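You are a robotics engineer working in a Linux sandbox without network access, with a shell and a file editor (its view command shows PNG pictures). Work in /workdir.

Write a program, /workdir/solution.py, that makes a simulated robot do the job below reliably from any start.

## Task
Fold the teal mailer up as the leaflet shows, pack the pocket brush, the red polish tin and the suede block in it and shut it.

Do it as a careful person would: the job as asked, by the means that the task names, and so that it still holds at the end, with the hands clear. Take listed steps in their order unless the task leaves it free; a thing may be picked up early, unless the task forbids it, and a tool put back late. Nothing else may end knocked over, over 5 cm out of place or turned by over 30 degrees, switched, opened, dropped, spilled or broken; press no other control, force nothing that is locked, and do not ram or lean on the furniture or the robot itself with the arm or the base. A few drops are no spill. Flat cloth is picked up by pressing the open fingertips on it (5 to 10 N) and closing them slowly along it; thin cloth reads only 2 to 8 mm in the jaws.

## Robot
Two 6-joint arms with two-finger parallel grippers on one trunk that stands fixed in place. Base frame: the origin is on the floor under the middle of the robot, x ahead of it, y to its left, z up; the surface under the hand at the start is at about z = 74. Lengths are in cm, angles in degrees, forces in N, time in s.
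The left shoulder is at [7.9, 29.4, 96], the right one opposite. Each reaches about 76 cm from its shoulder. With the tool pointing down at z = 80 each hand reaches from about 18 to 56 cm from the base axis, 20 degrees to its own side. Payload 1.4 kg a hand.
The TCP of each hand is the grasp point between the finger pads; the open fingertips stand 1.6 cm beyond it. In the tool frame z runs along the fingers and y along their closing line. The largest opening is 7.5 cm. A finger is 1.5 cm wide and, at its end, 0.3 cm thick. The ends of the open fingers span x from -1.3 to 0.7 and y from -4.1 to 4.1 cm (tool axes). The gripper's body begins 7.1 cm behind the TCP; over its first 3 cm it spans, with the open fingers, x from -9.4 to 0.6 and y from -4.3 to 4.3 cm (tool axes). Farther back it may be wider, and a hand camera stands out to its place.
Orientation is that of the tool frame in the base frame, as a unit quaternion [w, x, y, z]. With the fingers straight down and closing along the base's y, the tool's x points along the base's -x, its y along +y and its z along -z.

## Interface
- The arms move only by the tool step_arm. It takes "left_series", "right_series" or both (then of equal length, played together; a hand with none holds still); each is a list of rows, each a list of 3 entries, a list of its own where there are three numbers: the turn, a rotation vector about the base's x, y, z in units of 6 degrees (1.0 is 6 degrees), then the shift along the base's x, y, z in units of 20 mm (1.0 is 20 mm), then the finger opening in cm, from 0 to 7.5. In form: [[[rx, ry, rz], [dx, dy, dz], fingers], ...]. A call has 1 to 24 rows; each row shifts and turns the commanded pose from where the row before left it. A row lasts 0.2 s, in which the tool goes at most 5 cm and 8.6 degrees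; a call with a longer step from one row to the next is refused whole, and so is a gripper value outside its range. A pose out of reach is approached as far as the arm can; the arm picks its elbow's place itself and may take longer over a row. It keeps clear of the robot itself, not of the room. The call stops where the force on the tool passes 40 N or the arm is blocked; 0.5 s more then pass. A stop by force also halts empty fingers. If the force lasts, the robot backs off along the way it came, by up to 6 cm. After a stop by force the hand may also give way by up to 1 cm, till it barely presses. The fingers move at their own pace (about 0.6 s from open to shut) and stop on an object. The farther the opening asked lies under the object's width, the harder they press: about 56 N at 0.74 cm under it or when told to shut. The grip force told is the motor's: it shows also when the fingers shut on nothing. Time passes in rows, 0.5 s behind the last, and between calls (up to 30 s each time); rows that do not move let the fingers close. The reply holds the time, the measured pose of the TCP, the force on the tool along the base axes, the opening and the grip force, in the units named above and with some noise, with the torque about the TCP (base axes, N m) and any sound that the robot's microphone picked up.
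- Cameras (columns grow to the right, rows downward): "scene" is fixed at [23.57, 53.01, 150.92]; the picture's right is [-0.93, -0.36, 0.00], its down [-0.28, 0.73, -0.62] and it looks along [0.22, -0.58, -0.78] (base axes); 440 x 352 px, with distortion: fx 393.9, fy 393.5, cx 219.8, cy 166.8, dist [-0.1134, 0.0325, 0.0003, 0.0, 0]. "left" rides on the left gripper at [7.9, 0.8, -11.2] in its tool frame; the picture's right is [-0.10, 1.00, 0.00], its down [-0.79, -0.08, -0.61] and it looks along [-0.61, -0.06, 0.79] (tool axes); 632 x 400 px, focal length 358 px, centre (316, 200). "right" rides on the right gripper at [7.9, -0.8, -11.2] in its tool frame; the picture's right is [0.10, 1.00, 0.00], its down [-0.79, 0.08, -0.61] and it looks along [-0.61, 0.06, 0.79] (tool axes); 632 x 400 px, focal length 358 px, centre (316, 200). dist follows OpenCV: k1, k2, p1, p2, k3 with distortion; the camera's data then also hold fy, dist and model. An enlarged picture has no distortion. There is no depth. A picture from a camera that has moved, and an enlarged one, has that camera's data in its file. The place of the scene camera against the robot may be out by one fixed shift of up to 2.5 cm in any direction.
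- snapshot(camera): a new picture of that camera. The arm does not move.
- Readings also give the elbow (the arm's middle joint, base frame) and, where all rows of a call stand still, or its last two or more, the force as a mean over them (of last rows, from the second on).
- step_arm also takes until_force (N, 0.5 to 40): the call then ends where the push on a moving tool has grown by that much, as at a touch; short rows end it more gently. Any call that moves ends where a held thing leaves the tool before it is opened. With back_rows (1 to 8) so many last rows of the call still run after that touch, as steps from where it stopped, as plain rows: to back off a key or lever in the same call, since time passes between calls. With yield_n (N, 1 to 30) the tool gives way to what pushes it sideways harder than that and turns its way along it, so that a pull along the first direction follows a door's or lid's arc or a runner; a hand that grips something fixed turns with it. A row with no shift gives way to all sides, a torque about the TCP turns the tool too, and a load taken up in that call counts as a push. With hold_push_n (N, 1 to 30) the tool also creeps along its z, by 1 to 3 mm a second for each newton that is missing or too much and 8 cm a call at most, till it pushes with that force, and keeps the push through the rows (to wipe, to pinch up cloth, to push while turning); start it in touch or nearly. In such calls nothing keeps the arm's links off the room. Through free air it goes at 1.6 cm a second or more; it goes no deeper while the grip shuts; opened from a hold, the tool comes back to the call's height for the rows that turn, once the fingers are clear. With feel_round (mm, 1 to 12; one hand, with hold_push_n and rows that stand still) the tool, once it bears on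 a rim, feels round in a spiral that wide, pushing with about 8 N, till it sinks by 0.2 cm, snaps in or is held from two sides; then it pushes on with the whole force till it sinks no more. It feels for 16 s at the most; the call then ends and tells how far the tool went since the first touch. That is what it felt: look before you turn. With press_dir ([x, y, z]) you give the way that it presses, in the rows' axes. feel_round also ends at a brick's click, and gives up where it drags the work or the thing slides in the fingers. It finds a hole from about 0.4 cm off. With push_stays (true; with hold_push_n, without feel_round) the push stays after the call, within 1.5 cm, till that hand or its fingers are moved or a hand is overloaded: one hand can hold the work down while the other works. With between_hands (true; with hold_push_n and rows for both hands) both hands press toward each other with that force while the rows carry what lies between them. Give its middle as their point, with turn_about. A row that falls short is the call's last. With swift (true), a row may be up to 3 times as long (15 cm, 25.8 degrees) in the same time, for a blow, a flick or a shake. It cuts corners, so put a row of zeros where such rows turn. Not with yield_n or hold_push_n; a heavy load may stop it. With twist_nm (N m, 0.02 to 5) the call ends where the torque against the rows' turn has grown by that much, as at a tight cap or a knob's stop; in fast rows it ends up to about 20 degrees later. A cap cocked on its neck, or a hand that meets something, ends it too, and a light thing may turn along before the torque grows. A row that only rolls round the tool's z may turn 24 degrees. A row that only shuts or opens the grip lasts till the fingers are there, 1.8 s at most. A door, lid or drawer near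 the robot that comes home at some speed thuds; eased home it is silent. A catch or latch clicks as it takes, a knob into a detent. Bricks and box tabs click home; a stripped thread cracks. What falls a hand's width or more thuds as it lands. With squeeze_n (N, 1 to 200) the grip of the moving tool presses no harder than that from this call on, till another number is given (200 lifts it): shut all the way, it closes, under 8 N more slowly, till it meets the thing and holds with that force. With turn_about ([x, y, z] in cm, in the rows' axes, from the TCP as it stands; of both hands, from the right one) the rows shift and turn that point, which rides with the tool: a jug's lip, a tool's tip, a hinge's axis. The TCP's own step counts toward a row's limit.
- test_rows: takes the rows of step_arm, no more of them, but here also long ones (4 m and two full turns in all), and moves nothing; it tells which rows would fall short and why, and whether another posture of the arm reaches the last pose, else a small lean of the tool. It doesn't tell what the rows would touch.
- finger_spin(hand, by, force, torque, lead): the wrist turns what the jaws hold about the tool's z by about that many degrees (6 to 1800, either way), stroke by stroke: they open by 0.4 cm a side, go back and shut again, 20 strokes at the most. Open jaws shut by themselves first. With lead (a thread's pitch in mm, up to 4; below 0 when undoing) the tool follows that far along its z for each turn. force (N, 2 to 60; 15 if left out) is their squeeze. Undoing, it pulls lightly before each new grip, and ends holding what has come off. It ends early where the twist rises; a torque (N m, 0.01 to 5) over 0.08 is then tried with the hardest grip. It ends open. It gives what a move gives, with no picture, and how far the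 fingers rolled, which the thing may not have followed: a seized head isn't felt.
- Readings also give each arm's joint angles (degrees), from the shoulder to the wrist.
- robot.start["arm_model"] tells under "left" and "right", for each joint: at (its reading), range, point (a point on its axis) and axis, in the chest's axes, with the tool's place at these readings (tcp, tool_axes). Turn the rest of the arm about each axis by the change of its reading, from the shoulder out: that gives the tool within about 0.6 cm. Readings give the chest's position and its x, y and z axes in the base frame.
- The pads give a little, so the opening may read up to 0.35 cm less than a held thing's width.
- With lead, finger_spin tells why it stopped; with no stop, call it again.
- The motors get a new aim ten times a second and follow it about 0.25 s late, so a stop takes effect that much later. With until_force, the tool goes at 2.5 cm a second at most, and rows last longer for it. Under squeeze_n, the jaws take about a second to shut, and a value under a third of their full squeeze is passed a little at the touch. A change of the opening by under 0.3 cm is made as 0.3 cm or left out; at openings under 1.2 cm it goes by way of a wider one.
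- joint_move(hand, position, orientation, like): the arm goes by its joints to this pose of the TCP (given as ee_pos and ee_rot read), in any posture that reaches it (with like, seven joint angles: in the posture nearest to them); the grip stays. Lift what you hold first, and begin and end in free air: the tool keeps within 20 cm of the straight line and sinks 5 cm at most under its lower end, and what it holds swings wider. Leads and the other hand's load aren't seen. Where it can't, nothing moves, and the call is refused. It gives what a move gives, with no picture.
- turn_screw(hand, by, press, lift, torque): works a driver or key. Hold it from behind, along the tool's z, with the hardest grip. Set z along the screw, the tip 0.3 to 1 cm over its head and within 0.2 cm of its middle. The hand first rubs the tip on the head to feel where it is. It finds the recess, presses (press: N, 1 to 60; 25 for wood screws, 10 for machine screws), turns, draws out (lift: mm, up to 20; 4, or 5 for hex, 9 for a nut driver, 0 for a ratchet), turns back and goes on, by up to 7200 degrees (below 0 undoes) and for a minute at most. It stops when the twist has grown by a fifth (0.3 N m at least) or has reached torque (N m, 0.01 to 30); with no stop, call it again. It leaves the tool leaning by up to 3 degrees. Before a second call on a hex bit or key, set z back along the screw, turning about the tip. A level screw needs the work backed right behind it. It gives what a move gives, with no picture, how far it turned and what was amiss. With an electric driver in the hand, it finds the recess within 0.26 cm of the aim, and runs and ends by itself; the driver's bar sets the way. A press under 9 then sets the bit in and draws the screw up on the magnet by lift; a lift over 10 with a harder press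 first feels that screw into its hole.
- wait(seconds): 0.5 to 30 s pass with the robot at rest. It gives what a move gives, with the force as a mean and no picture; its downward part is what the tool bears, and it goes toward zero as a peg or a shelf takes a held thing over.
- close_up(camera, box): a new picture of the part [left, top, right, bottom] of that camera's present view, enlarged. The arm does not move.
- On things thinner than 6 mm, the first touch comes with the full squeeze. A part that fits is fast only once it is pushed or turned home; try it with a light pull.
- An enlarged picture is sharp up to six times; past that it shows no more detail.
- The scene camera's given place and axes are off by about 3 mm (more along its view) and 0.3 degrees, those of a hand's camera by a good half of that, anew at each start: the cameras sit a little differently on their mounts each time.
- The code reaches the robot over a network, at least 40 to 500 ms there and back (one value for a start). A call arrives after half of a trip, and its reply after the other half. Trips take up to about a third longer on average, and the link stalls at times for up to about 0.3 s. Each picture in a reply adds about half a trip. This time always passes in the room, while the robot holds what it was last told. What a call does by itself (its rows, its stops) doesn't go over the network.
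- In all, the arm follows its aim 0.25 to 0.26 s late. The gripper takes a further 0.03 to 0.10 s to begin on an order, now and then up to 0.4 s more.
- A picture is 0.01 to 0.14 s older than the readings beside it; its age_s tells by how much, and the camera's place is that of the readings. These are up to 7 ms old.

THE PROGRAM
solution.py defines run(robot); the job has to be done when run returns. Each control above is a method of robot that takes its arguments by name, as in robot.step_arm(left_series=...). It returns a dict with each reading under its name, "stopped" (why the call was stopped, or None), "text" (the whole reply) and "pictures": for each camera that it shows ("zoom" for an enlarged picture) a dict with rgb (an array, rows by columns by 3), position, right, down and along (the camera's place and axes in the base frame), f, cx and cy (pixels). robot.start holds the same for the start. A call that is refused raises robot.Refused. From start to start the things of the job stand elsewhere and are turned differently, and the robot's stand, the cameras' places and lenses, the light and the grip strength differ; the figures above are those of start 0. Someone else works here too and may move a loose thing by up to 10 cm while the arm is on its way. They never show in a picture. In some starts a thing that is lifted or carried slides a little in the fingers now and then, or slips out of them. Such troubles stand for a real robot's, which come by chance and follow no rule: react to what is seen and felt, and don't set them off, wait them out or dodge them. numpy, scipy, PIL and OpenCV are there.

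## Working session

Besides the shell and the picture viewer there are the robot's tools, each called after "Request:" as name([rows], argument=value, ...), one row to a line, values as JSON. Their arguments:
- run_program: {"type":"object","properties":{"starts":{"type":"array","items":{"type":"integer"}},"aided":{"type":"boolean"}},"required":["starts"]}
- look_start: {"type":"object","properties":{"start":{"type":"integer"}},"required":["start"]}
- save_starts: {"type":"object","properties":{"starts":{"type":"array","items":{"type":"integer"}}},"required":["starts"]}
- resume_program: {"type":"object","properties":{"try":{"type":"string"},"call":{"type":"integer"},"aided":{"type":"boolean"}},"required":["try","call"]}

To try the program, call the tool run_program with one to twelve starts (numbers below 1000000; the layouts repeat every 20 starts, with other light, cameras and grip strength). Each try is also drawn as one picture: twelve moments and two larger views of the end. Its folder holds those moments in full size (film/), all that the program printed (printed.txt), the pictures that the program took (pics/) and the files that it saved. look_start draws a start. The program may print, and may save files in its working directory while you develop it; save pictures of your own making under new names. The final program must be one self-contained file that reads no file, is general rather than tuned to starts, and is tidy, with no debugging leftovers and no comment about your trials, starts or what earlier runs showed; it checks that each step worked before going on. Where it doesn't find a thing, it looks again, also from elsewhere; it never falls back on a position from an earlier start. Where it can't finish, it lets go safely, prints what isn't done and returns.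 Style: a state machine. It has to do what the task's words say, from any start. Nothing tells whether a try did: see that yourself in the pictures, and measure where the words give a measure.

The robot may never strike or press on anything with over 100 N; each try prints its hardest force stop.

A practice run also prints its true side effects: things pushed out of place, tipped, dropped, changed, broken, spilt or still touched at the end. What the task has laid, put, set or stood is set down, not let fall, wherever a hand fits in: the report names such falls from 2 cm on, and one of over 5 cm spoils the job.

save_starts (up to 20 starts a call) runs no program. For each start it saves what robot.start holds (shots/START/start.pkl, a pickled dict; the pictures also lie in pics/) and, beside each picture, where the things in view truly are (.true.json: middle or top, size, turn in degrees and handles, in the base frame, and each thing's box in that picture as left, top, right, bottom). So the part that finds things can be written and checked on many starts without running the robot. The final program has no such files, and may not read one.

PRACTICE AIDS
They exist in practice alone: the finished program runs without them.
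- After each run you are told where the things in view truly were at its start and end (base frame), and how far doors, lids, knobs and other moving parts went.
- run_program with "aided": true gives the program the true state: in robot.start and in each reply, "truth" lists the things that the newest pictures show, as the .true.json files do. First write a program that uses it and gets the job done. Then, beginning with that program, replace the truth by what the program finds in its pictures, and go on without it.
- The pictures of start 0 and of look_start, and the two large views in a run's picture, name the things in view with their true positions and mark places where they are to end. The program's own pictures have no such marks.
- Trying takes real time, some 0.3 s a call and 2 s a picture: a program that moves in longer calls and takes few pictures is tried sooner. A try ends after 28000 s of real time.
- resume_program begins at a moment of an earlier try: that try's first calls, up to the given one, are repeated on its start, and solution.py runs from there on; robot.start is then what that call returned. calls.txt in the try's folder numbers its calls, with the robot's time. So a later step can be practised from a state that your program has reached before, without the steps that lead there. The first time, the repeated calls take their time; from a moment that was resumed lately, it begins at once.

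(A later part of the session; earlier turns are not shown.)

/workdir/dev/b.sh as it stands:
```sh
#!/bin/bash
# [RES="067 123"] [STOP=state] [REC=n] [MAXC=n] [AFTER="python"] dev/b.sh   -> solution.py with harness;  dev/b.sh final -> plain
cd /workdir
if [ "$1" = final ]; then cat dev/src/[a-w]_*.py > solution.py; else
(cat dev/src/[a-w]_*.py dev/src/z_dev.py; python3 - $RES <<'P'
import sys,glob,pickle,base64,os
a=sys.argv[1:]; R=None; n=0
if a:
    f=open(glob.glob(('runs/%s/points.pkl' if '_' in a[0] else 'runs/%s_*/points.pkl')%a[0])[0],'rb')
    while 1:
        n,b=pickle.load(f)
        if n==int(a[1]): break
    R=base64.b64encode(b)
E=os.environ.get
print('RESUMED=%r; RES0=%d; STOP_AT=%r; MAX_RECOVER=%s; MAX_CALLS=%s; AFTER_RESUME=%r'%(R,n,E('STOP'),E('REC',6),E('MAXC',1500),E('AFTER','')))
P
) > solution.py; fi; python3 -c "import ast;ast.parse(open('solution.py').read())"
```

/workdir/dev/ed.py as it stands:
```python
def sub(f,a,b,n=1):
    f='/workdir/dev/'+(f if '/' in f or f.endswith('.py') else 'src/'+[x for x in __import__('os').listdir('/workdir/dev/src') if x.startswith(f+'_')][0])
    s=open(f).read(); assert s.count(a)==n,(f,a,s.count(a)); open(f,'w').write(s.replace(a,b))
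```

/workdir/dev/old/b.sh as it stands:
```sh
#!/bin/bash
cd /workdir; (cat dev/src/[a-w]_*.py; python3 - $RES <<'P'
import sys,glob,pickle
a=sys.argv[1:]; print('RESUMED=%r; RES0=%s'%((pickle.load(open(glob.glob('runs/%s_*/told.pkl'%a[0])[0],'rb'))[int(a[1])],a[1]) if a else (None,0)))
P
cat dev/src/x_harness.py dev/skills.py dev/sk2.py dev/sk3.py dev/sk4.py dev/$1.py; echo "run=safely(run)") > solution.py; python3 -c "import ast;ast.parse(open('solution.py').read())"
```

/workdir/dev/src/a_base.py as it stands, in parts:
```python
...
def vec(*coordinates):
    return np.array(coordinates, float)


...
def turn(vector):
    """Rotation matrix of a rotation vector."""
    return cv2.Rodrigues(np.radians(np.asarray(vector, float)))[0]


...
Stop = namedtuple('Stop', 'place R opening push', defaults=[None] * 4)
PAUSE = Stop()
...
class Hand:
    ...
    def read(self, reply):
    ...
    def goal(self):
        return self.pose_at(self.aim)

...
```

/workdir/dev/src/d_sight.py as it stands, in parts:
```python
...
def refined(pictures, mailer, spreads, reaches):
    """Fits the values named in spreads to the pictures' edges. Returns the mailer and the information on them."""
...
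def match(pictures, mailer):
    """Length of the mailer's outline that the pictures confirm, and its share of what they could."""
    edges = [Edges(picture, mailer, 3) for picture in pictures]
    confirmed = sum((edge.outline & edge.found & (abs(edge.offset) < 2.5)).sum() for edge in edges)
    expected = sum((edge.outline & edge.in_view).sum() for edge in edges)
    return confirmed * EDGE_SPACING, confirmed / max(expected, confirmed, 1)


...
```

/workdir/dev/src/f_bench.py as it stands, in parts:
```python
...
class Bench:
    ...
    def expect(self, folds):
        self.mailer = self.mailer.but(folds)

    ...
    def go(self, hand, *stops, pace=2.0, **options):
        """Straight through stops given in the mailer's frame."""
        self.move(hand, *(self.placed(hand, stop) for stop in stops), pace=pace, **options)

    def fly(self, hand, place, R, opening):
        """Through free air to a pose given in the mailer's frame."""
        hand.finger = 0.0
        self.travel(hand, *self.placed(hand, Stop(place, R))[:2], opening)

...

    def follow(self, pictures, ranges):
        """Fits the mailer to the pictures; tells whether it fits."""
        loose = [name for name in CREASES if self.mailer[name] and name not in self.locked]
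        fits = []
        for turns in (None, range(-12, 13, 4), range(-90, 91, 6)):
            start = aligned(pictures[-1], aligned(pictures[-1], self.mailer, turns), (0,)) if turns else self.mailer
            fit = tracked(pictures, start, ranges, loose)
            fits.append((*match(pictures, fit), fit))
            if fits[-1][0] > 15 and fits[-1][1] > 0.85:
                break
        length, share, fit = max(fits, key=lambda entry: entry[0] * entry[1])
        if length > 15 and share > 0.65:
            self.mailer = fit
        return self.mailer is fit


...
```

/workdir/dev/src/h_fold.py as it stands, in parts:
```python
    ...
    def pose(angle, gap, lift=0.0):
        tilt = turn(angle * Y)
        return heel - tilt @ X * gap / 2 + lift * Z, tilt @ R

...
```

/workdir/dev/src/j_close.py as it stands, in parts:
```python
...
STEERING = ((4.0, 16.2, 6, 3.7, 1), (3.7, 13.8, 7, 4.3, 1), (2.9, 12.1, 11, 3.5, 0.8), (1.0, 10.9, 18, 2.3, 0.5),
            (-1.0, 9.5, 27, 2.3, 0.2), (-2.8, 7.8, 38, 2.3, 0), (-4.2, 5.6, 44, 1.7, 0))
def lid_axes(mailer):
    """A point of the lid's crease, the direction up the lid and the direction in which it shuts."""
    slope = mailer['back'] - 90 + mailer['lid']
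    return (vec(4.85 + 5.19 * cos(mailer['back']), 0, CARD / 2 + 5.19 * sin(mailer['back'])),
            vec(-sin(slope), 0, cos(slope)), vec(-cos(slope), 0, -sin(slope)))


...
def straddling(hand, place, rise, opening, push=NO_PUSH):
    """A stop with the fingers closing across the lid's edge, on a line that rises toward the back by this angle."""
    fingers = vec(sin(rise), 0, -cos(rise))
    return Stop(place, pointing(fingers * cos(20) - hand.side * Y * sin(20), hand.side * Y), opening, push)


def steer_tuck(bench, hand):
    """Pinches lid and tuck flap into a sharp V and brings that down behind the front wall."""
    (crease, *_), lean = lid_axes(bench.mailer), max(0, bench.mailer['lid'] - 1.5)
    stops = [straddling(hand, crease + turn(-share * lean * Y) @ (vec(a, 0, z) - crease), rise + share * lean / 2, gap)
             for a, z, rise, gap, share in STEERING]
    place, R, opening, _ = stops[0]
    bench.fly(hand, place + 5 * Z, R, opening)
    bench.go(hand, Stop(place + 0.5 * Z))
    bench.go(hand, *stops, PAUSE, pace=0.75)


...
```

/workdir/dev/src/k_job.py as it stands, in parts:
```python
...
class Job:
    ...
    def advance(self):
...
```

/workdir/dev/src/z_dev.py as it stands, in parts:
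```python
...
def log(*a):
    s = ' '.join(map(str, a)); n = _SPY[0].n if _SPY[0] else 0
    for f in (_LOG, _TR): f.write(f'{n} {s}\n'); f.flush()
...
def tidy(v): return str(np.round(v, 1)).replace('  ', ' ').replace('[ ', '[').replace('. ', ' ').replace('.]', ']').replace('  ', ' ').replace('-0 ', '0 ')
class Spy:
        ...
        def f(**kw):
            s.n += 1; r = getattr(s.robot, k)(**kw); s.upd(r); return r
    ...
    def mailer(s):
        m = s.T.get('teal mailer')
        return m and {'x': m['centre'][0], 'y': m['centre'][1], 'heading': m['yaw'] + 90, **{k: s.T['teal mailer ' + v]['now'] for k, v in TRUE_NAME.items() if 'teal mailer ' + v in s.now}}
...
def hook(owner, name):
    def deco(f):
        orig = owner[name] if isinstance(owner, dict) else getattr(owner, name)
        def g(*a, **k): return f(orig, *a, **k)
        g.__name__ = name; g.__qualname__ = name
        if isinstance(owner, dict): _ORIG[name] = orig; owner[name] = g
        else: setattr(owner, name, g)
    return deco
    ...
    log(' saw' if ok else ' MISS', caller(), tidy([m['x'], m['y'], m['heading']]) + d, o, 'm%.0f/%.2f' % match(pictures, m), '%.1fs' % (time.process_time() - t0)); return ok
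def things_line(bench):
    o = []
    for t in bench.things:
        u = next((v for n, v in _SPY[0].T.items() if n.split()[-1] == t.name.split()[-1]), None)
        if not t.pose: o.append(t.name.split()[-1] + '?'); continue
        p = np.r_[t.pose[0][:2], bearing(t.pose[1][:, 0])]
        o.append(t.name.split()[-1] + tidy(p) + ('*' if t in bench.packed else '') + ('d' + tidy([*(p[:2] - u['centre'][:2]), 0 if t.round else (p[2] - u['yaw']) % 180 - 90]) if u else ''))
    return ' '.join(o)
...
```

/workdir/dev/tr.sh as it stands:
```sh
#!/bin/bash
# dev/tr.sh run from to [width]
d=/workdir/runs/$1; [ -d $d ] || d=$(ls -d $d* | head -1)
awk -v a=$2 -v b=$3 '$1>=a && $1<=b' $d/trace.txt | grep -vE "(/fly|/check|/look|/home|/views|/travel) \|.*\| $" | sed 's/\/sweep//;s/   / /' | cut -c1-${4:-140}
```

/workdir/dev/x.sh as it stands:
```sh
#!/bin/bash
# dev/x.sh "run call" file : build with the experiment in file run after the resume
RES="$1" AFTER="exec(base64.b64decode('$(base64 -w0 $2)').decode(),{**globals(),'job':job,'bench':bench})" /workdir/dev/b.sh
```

```bash
cd /workdir && d=$(ls -d runs/* | tail -1); echo $d; cat $d/trace.txt | sed 's/brush.*//;s/tin\[.*//;s/block\[.*//' | cut -c1-130 | head -40; grep STATE runs/092_start42/log.txt | tail -12 | head -3
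```

```text
runs/096_start42
502 STATE shut t=1018 
503   shut:16/home |r e[-0.1 -0.1 0.1] F[0 0 -2] g7.5 | M[45.4 0 0.1 -2 0 ] LO=90 LT=93 LI=86 LFE=89 LW=89 RO=90 RT=90 RI=89 RFE=8
504   steer_tuck:6/fly |l e[-0.3 0.1 -0.6] F[-5 3 13] g3.7 | F=90 B=90 T=53 LBE=89
505   steer_tuck:7 |l e[-0.5 0.1 -0.9] F[-2 2 7] g3.7 | T=98
506   steer_tuck:8 |l e[-0.1 0 -0.3] F[-1 1 2] g1.7 | M[47.6 -0.6 0.1 -3 0 ] L=79 T=68 
507   press_lid:8 |l e[-0.8 0.3 -1 ] F[-1 2 4] g5.0 | M[49.7 -1 0.1 -8 0 ] L=69 T=80 
508   press_lid:11 |l e[-0.5 0.4 -0.9] F[0 1 4] g5.0 | L=66
509   press_lid:12 |l e[-0.6 0.3 -0.9] F[0 0 -1] g5.0 | L=73
510   press_lid:13 |l e[-1.2 0.8 -2.4] F[0 0 -1] g5.0 | L=76 T=77
511   press_lid:15 |l e[-0.4 0.1 -0.6] F[-1 2 7] g5.0 | M[50.4 -1.3 0.1 -6 0 ] L=37 T=70 
512   shut:20/check |l e[0 0.1 -0.3] F[-1 0 3] g7.5 | M[51.8 -1.1 0.1 -8 0 ] T=68 
514   shut:20/check |l e[0 0 -0.4] F[-1 0 3] g7.5 | 
515  saw shut:20/check [52 -1.6 351.5] d[0.2 -0.5 -0.5] L=35(37) T=68(68) RW=91(99) m87/0.82 1.4s
515 STATE shut t=1049 
516   press_down:3/fly |r e[-0.1 -0.2 -0.2] F[0 2 0] g0.0 | 
517   press_down:5 |r e[-0.2 -0.2 0.1] F[1 2 -1] g0.0 | 
518   press_down:6 |r e[-0.1 0 0.1] F[1 1 -9] g0.0 | RT=97 RI=84
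519   reopen_lid:7/fly |l e[-0.3 0.1 -0.3] F[0 0 0] g0.0 | 
520   reopen_lid:8 |l e[-0.2 0.1 -0.5] F[1 1 -2] g0.0 | 
521   reopen_lid:9/sweep |l e[0.1 0 -0.2] F[1 1 -1] g0.0 | L=16 T=63
522   reopen_lid:9/sweep |l e[0.1 0.1 -0.1] F[1 1 -2] g0.0 | L=1 T=56
523   reopen_lid:9/sweep |l e[0 0 -0.5] F[0 1 -1] g0.0 | L=-17
524   reopen_lid:9/sweep |l e[-0.1 0 -0.5] F[1 0 -2] g0.0 | L=-32
525   reopen_lid:10 |l e[0 -0.1 -0.4] F[-2 0 2] g0.0 | L=-5
526   lift_off:1/back_off |r e[-0.1 -0.1 -0.3] F[-1 -2 1] g0.0 | 
527   free_hands:3/home |r e[-0.1 -0.1 0 ] F[0 0 2] g0.0 | 
528   shut:10/check |l e[-0.1 -0.1 -0.3] F[-2 0 5] g7.5 | 
530   shut:10/check |l e[-0.2 0 -0.4] F[-2 1 7] g7.5 | 
531  saw shut:10/check [52.2 -1.5 352.5] d[0.4 -0.4 0.5] L=-7(-5) T=54(56) LW=94(89) RW=93(99) m82/0.79 1.5s
531 STATE shut t=1084 
532   grip_wall:6/fly |r e[-0.2 -0.3 0.1] F[0 0 2] g3.0 | M[52.4 0.9 0.1 -1 0 ] L=-3 T=64 
533   grip_wall:8 |r e[0.7 1.9 3.1] F[3 -1 -8] g0.0 | M[54.5 2.3 0.1 12 0 ] T=67 
533 SETBACK the right wall is not between the fingers ['advance', 'fetch_box', 'grip_wall']
533 STATE shut t=1092 upset
534   clear_hands:14/home |l e[0 0.1 -0.1] F[0 0 1] g7.5 | 
535   slip_off:1 |r e[-0.3 -0.1 -0.1] F[-1 -1 4] g2.5 | M[54.4 2.6 0.1 12 0 ] 
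536   clear_hands:14/home |r e[0.2 0.1 0.2] F[-1 0 -3] g2.5 | 
537   recover:10/check |r e[0 0.1 -0.1] F[0 0 1] g7.5 | 
539   recover:10/check |r e[-0.3 0 0.2] F[0 0 1] g7.5 | leaflet[72.9 -12 87.3 0 0 ]
540  saw recover:10/check [54.8 2.3 371.5] d[0.4 -0.3 -0.5] L=-7(-2) T=54(67) RT=90(96) RI=90(83) m116/0.80 0.2s
530 STATE set_wings t=1081 
539 STATE set_wings t=1104 
547 STATE set_wings t=1116 
```

```bash
cd /workdir && grep -vE "STATE|anchor" runs/096_start42/log.txt | awk '$1>533' | cut -c1-150 | head -50; sed -n '/^def refined/,$p' dev/src/d_sight.py
```

```text
540  saw recover:10/check [54.8 2.3 371.5] d[0.4 -0.3 -0.5] L=-7(-2) T=54(67) RT=90(96) RI=90(83) m116/0.80 0.2s
547  saw advance:5/check [44.1 -0.5 360.8] d[0.2 -0.5 -0.2] L=-9(-5) T=54(68) LW=86(79) RT=90(96) RI=90(83) m50/0.91 0.0s
552  saw set_wings:6/check [44.1 -0.2 360.6] d[0.2 -0.2 -0.4] T=60(68) RW=99(99) m102/0.89 0.2s
562  saw set_wings:6/check [44.1 -0.3 360.4] d[0.2 -0.3 -0.6] RW=97(97) m116/0.93 0.2s
567  saw set_wings:6/check [44.1 -0.6 360.5] d[0.2 -0.6 -0.5] LW=78(79) RT=90(96) RI=90(83) m129/0.94 0.2s
572  saw hold_wall:5/look [43.9 -0.3 360.6] d[0.1 -0.5 -0.4] RT=90(96) RI=90(85) m43/0.98 0.0s
587  saw set_wings:6/check [44.4 -0.5 361.4] d[0.3 -0.6 0.4] L=-6(-3) LW=102(102) RT=90(95) RI=90(84) m135/0.97 0.5s
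597  saw set_wings:6/check [44.4 -0.5 361.3] d[0.3 -0.6 0.3] LW=101(102) RT=90(95) RI=90(84) m128/0.92 0.2s
607  saw set_wings:6/check [44.4 -0.5 361.3] d[0.3 -0.6 0.3] LW=96(96) RT=90(95) RI=90(84) m128/0.95 0.2s
612  saw set_wings:6/check [44.4 -0.2 361 ] d[0.3 -0.3 0 ] RW=97(97) m120/0.93 0.2s
624  saw shut:20/check [43.2 -0.5 362.2] d[0.1 -0.3 -0.8] L=69(70) T=112(103) LW=90(99) RW=90(97) m114/0.94 0.5s
633  saw shut:20/check [43.3 -0.5 362.6] d[0.2 -0.3 -0.4] L=73(74) T=99(101) LW=90(102) RW=90(97) m102/0.90 0.4s
642  saw shut:20/check [43.3 -0.5 362.6] d[0.2 -0.3 -0.4] L=74(75) T=114(101) LW=90(102) RW=90(97) m108/0.94 0.5s
658  saw shut:10/check [43.3 -0.3 362.4] d[0.2 -0.2 -0.6] L=73(74) T=100(101) LW=91(102) RW=92(98) m90/0.96 0.5s
674  saw shut:10/check [43.3 -0.1 362.4] d[0.3 -0.2 -0.6] L=72(74) T=100(101) LW=92(102) RW=92(102) m90/0.96 0.5s
690  saw shut:10/check [43.3 -0.1 362.4] d[0.3 -0.2 -0.6] L=72(74) T=100(101) LW=91(102) RW=92(103) m90/0.95 0.4s
706  saw shut:10/check [43.3 0 362.4] d[0.3 -0.1 -0.6] L=71(73) T=100(102) LW=91(102) RW=92(103) m90/0.93 0.4s
710  saw set_wings:6/check [43.3 -0.2 362.3] d[0.3 -0.3 -0.7] LW=91(102) RW=71(103) m108/0.93 0.2s
715  saw set_wings:6/check [43.3 -0.5 362.2] d[0.3 -0.6 -0.8] LW=70(102) RT=90(96) RI=90(83) RW=79(103) m126/0.94 0.2s
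728  saw shut:20/check [45.8 -0.3 362.3] d[0.2 -0.3 0.3] L=89(90) T=88(89) LW=90(102) RT=90(96) m97/0.85 0.4s
734 DONE t=1520 {'X': 46, 'Y': 0, 'H': 2, 'LO': 90, 'LT': 92, 'LI': 87, 'LFE': 89, 'LBE': 89, 'LW': 102, 'RO': 90, 'RT': 96, 'RI': 83, 'RFE': 89, 'RW'
def refined(pictures, mailer, spreads, reaches):
    """Fits the values named in spreads to the pictures' edges. Returns the mailer and the information on them."""
    prior = np.diag(1 / np.array(list(spreads.values())) ** 2)
    start, information = mailer, prior
    for reach in reaches:
        edges = [Edges(picture, mailer, reach) for picture in pictures]
        trust = np.concatenate([edge.found * np.where(edge.outline, 1, 0.4 * (reach < 8)) for edge in edges])
        misses, *nudged = (np.concatenate([edge.misses(option) for edge in edges])
                           for option in [mailer] + [mailer.moved({name: 0.01}) for name in spreads])
        slopes, scale = (np.array(nudged) - misses).T / 0.01, max(0.8, reach / 4)
        gone, step = np.array([mailer[name] - start[name] for name in spreads]), np.zeros(len(spreads))
        for _ in range(6):
            weights = trust / (1 + ((misses + slopes @ step) / scale) ** 2) / (2 * scale) ** 2
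            information = slopes.T @ (slopes * weights[:, None]) + prior
            step = -np.linalg.solve(information, slopes.T @ (weights * misses) + prior @ gone)
        mailer = mailer.moved(dict(zip(spreads, step)))
    return mailer, information


def match(pictures, mailer):
    """Length of the mailer's outline that the pictures confirm, and its share of what they could."""
    edges = [Edges(picture, mailer, 3) for picture in pictures]
    confirmed = sum((edge.outline & edge.found & (abs(edge.offset) < 2.5)).sum() for edge in edges)
    expected = sum((edge.outline & edge.in_view).sum() for edge in edges)
    return confirmed * EDGE_SPACING, confirmed / max(expected, confirmed, 1)


def agreement(picture, mailer):
    """How well the mailer explains the picture, in square centimetres."""
    per_cm = picture.camera.focal / 2 / np.linalg.norm(mailer.place - picture.eye)
    covered = (silhouette(picture, mailer, picture.evidence.shape, 0.5) * picture.evidence).sum() / per_cm ** 2
    edges = Edges(picture, mailer, 3)
    return covered + 0.6 * EDGE_SPACING * ((np.minimum(edges.strength / 0.12, 1) - 0.4) * edges.in_view).sum()


def tracked(pictures, mailer, ranges, loose):
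    """The mailer fitted to the pictures.

    The creases in ranges may stand anywhere within theirs; the loose ones may be a little off.
    """
    spreads = {'x': 1.0, 'y': 1.0, 'heading': 3.0, **dict.fromkeys(loose, 2.5), **dict.fromkeys(ranges, 5.0)}
    mailer, _ = refined(pictures, mailer, spreads, (20, 12, 7))
    for _ in range(2 if ranges else 0):
        for name, (low, high) in ranges.items():
            options = [mailer] + [mailer.but({name: angle}) for angle in np.arange(low, high + 1, 5.0)]
            mailer = max(options, key=lambda option: sum(agreement(picture, option) for picture in pictures))
        mailer, _ = refined(pictures, mailer, spreads, (10, 6))
    return refined(pictures, mailer, spreads, (4, 3))[0]
```

```bash
cd /workdir && dev/tr.sh 096_start42 612 633 175 | grep -vE "check|STATE|saw"; dev/tr.sh 096_start42 715 728 175 | grep -vE "check|STATE|saw";  dev/tr.sh 096_start42 540 545 175| grep -vE "check|STATE|saw"; ls runs/096_start42/pics | grep png | tail -22 | tr '\n' ' '
```

```text
614 steer_tuck:7 |l e[-0.3 0.2 -0.7] F[-2 1 6] g3.7 | T=86 block[43.5 -4.6 75.1 1 0 ]
615 steer_tuck:8 |l e[0.9 -0.3 0.9] F[-3 1 -0] g1.8 | M[43.1 -0.1 0.1 2 0 ] L=74 T=151 brush[42.8 5 75.2 -4 0 ] tin[42 0.3 75.1 236 0 ] block[42.5 -4.9 75.1 2 0 ]
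616 press_lid:8 |l e[-0.3 -0.2 -0.6] F[-1 2 4] g5.0 | L=80 T=98
617 press_lid:11 |l e[0.1 -0.2 -0.8] F[-1 2 4] g5.0 | 
618 press_lid:12 |l e[0.2 -0.4 0.7] F[0 -1 -6] g5.0 | L=86 T=94
619 press_lid:13 |l e[0.2 -0.4 0.6] F[0 0 -10] g4.9 | LW=98 brush[42.7 4.8 75.2 -4 1 ]
620 press_lid:15 |l e[-0.3 0.1 -0.9] F[0 2 6] g5.0 | L=70 T=103
626 press_lid:11 |l e[-0.5 0.2 -0.8] F[0 0 0] g5.0 | L=83 T=96
627 press_lid:12 |l e[-0.3 0.2 0.8] F[1 -2 -8] g4.9 | L=86 T=93 LW=100
628 press_lid:13 |l e[-0.3 0.2 0.7] F[0 -1 -10] g4.9 | LW=102 brush[42.8 4.6 75.2 -3 1 ]
629 press_lid:15 |l e[-0.2 -0.1 -0.6] F[0 2 6] g5.0 | L=74 T=101
718 steer_tuck:7 |l e[-0.3 -0.1 -0.6] F[0 1 0] g3.7 | 
719 steer_tuck:8 |l e[-0.1 -0.1 -0.4] F[-1 1 0] g1.7 | M[44.5 0 0.1 3 0 ] L=87 T=92 brush[44.1 4.5 75.2 -1 0 ] tin[43.2 0.4 75.1 237 0 ] block[43.9 -4.8 75.1 3 0 ]
720 press_lid:8 |l e[-0.7 0.1 -1.1] F[-1 2 4] g5.0 | M[45.6 0 0.1 2 0 ] brush[45 4.5 75.2 -2 0 ] tin[44.1 0.4 75.1 236 0 ] block[44.8 -4.8 75.1 2 0 ]
721 press_lid:11 |l e[-0.4 0.2 -1.1] F[0 2 5] g5.0 | 
722 press_lid:12 |l e[-0.3 0 0.1] F[0 -1 -3] g5.0 | L=92 T=88
723 press_lid:13 |l e[-0.2 0.1 0 ] F[0 0 -8] g5.0 | 
724 press_lid:15 |l e[-0.3 0 -0.9] F[0 2 8] g5.0 | 
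542 grip_wall:8 |l e[0.5 -0.3 0.3] F[1 0 -3] g0.6 | M[55.1 2 0.1 11 0 ] L=-7 LW=79 brush[53.7 7 75.2 6 0 ] tin[53.8 2.3 75.1 245 0 ] block[55.2 -2.7 75.1 11 0 ]
543 carry:6 |l e[0.8 -0.3 0.2] F[-2 0 2] g0.6 | M[44 0 0.2 1 1 ] brush[43.5 5.2 75.3 -5 1 ] tin[42.7 0.6 75.1 235 1 ] block[43.2 -4.7 75.2 1 1 ]
544 slip_off:1 |l e[0.2 0 -0.3] F[-2 1 3] g2.5 | L=-5
670_left.png 672_left.png 683_left.png 685_left.png 692_left.png 694_left.png 701_left.png 703_left.png 718_left.png 720_left.png 734_left.png 736_left.png 751_left.png 753_left.png 767_left.png 769_left.png 771_left.png 773_left.png 776_right.png 778_right.png 790_left.png 792_left.png 
```

```bash
cd /workdir && cat > /tmp/e1.py <<'E'
exec(open('/workdir/dev/ed.py').read())
sub('j','''    (crease, *_), lean = lid_axes(bench.mailer), max(0, bench.mailer['lid'] - 1.5)
    stops = [straddling(hand, crease + turn(-share * lean * Y) @ (vec(a, 0, z) - crease), rise + share * lean / 2, gap)
             for a, z, rise, gap, share in STEERING]
    place, R, opening, _ = stops[0]
    bench.fly(hand, place + 5 * Z, R, opening)
    bench.go(hand, Stop(place + 0.5 * Z))
    bench.go(hand, *stops, PAUSE, pace=0.75)
''','''    def way(shift=0.0):
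        (crease, *_), lean = lid_axes(bench.mailer), bench.mailer['lid'] - 1.5
        return [straddling(hand, crease + turn(-share * lean * Y) @ (vec(a, 0, z) - crease) + shift,
                           rise + share * lean / 2, gap) for a, z, rise, gap, share in STEERING]

    place, R, opening, _ = way()[0]
    bench.fly(hand, place + 5 * Z, R, opening)
    bench.go(hand, Stop(place + 2.6 * Z))
    stops = way(bench.aim_by_eye(hand))
    bench.go(hand, stops[0])
    bench.go(hand, *stops, PAUSE, pace=0.75)
''')
sub('f','''    def follow(self, pictures, ranges):''','''    def aim_by_eye(self, hand):
        """The shift, in the mailer's frame, that makes up for the hand's sag and for where its camera sees the mailer."""
        picture, spreads = self.picture(hand), {'x': 0.5, 'y': 0.5, 'z': 0.5, 'heading': 1.5, 'lid': 2.5, 'tuck': 5.0}
        seen, _ = refined([picture], self.mailer, spreads, (24, 14, 8, 4, 3))
        length, share = match([picture], seen)
        shift = hand.goal[0] - hand.pose[0]
        if length > 12 and share > 0.7:
            shift += np.clip(seen.place - self.mailer.place, -1, 1)
            self.expect({'lid': seen['lid']})
        return shift @ self.mailer.axes

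    def follow(self, pictures, ranges):''')
sub('z','''def things_line''','''@hook(Bench, 'aim_by_eye')
def _(orig, self, hand):
    r = orig(self, hand); e = (hand.goal[0] - hand.pose[0]) @ self.mailer.axes; t = _SPY[0].mailer()
    log(' eye sag', tidy(e), 'seen', tidy(r - e), 'L=%.0f(%.0f)' % (self.mailer['lid'], _SPY[0].T['teal mailer lid']['now']), 'd', tidy([self.mailer['x'] - t['x'], self.mailer['y'] - t['y']])); return r
def things_line''')
E
python3 /tmp/e1.py; cat > /tmp/a1.py <<'E'
job.back_aim = 88
job.advance(); job.state=None
E
dev/x.sh "092_start42 502" /tmp/a1.py; for s in 46 47 48 50 51; do grep "STATE shut" runs/092_start$s/log.txt | tail -2 | head -1; done
```

```text
555 STATE shut t=1034 
545 STATE shut t=1034 
518 STATE shut t=1002 
544 STATE shut t=978 
533 STATE shut t=1068 
```

Request:
resume_program(try="092_start42", call=502, aided=true)

```text
start 42: the program ran to its end; ended at 1051 s after 15 calls; force stops 0; side effects: none; picture: runs/097_start42/film.png
truly, at the start (base frame, cm): teal mailer middle [27.7, 1.3, 74.1], turned -120.0 degrees; pocket brush middle [59.6, 28.2, 75.0], turned -168.0 degrees; teal mailer inside top [28.0, 1.1, 74.2], turned -120.0 degrees; red polish tin middle [56.0, -24.0, 74.9], turned 126.0 degrees; suede block middle [38.0, -26.0, 74.9], turned -173.0 degrees; teal mailer right back ear middle [29.0, -11.0, 74.1], turned to 0.0 degrees (shut 90.0, open 0.0); teal mailer left outer wall middle [33.0, 10.5, 74.1], turned to -0.0 degrees (shut 90.0, open 0.0); teal mailer left wall top middle [34.4, 13.0, 74.1], turned to -0.0 degrees (shut 90.0, open 0.0); teal mailer right lid wing middle [36.0, -14.1, 74.1], turned to 0.0 degrees (shut 90.0, open 0.0); teal mailer left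 front ear middle [26.3, 13.5, 74.1], turned to -0.0 degrees (shut 90.0, open 0.0); teal mailer left inner wall middle [35.8, 15.4, 74.1], turned to -0.0 degrees (shut 90.0, open 0.0); teal mailer left back ear middle [38.9, 6.2, 74.1], turned to 0.0 degrees (shut 90.0, open 0.0); teal mailer right outer wall middle [22.3, -8.0, 74.1], turned to -0.0 degrees (shut 90.0, open 0.0); teal mailer right wall top middle [20.9, -10.5, 74.1], turned to -0.0 degrees (shut 90.0, open 0.0); teal mailer back wall middle [34.1, -2.5, 74.1], turned to -0.0 degrees (shut 90.0, open 0.0); teal mailer right inner wall middle [19.5, -12.8, 74.1], turned to -0.0 degrees (shut 90.0, open 0.0)
truly, at the end (base frame, cm): teal mailer middle [46.8, -0.8, 74.1], turned -93.0 degrees; pocket brush middle [47.4, 4.0, 75.2], turned -96.0 degrees; red polish tin middle [47.3, -0.3, 75.1], turned 142.0 degrees; suede block middle [46.9, -5.4, 75.1], turned -92.0 degrees; teal mailer left lid wing middle [46.8, 6.4, 80.6], turned to 89.4 degrees (shut 90.0, open 0.0); teal mailer tuck flap middle [41.7, -0.6, 84.2], turned to 53.2 degrees (shut 90.0, open 0.0); teal mailer left wall top middle [47.2, 7.0, 79.3], turned to 93.2 degrees (shut 90.0, open 0.0); teal mailer lid middle [47.7, -0.9, 82.1], turned to 52.5 degrees (shut 90.0, open 0.0); teal mailer left outer wall middle [47.2, 7.3, 76.7], turned to 89.5 degrees (shut 90.0, open 0.0); teal mailer front wall middle [42.0, -0.6, 76.7], turned to 90.8 degrees (shut 90.0, open 0.0); teal mailer back wall middle [51.5, -1.1, 76.7], turned to 91.2 degrees (shut 90.0, open 0.0); teal mailer right lid wing middle [46.1, -7.7, 80.7], turned to 99.3 degrees (shut 90.0, open 0.0); teal mailer right wall top middle [46.3, -8.7, 79.3], turned to 89.9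 degrees (shut 90.0, open 0.0); teal mailer right outer wall middle [46.3, -8.9, 76.7], turned to 89.5 degrees (shut 90.0, open 0.0); leaflet middle [72.9, -12.0, 87.3], turned -90.0 degrees
truly, parts that move: teal mailer right back ear turns from 90 (shut) to 0 (open) degrees: 0 at the start, 0 to 0 on the way, 0 at the end; teal mailer left outer wall turns from 90 (shut) to 0 (open) degrees: -0 at the start, -0 to 89.5 on the way, 89.5 at the end; teal mailer left wall top turns from 90 (shut) to 0 (open) degrees: -0 at the start, -0 to 93.2 on the way, 93.2 at the end; teal mailer right lid wing turns from 90 (shut) to 0 (open) degrees: 0 at the start, 0 to 99.3 on the way, 99.3 at the end; teal mailer left front ear turns from 90 (shut) to 0 (open) degrees: -0 at the start, -0 to -0 on the way, -0 at the end; teal mailer left inner wall turns from 90 (shut) to 0 (open) degrees: -0 at the start, -0 to 86 on the way, 86 at the end; teal mailer left back ear turns from 90 (shut) to 0 (open) degrees: 0 at the start, 0 to 0 on the way, 0 at the end; teal mailer right outer wall turns from 90 (shut) to 0 (open) degrees: -0 at the start, -0 to 89.5 on the way, 89.5 at the end
```

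```bash
cd /workdir && d=$(ls -d runs/* | tail -1); echo $d; cat $d/trace.txt | sed 's/brush.*//;s/tin\[.*//;s/block\[.*//' | cut -c1-130 | head -40; cp $(ls $d/pics/*left.png | tail -3 | head -1) view/a.png
```

```text
runs/097_start42
503   shut:16/home |r e[-0.1 -0.1 0.1] F[0 0 -2] g7.5 | M[45.4 0 0.1 -2 0 ] F=90 B=90 T=53 LO=90 LT=93 LI=86 LW=89 RO=90 RT=90 RW=
504   steer_tuck:8/fly |l e[0 0.1 -0.4] F[-5 3 12] g3.7 | 
505   steer_tuck:9 |l e[-0.2 0 -0.6] F[-3 2 9] g3.7 | T=64
506  eye sag [0.2 0 0.6] seen [0.4 0 0.9] L=4(1) d [0.2 -0.6]
507   steer_tuck:11 |l e[-0.2 0.2 -0.6] F[-2 2 8] g3.7 | RI=89
508   steer_tuck:12 |l e[1.2 -0.5 1.9] F[0 0 -4] g1.8 | M[46.7 -0.8 0.1 -3 0 ] L=60 T=105 RFE=89 
509   press_lid:8 |l e[-0.4 0 -0.7] F[-1 1 2] g5.0 | L=82 T=68
510   press_lid:11 |l e[0.1 0.1 -0.7] F[-1 1 3] g5.0 | 
511   press_lid:12 |l e[0.2 -0.2 0.4] F[0 -1 -6] g5.0 | F=92 L=87 T=53
512   press_lid:13 |l e[0.2 -0.1 0.3] F[-1 -1 -9] g5.0 | T=47
513   press_lid:15 |l e[-0.1 0.2 -0.6] F[-1 1 6] g5.0 | L=52 T=53
514   shut:20/check |l e[0.1 0 -0.4] F[0 0 2] g7.5 | 
516   shut:20/check |l e[-0.2 0 -0.4] F[-1 0 5] g7.5 | 
517  saw shut:20/check [47 -1.2 356.8] d[0.2 -0.4 -0.2] L=52(52) T=50(53) RW=90(99) m94/0.96 0.5s
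517 DONE t=1050 {'X': 47, 'Y': -1, 'H': -3, 'F': 91, 'B': 91, 'L': 52, 'T': 53, 'LO': 90, 'LT': 93, 'LI': 86, 'LW': 89, 'RO': 90, 
```

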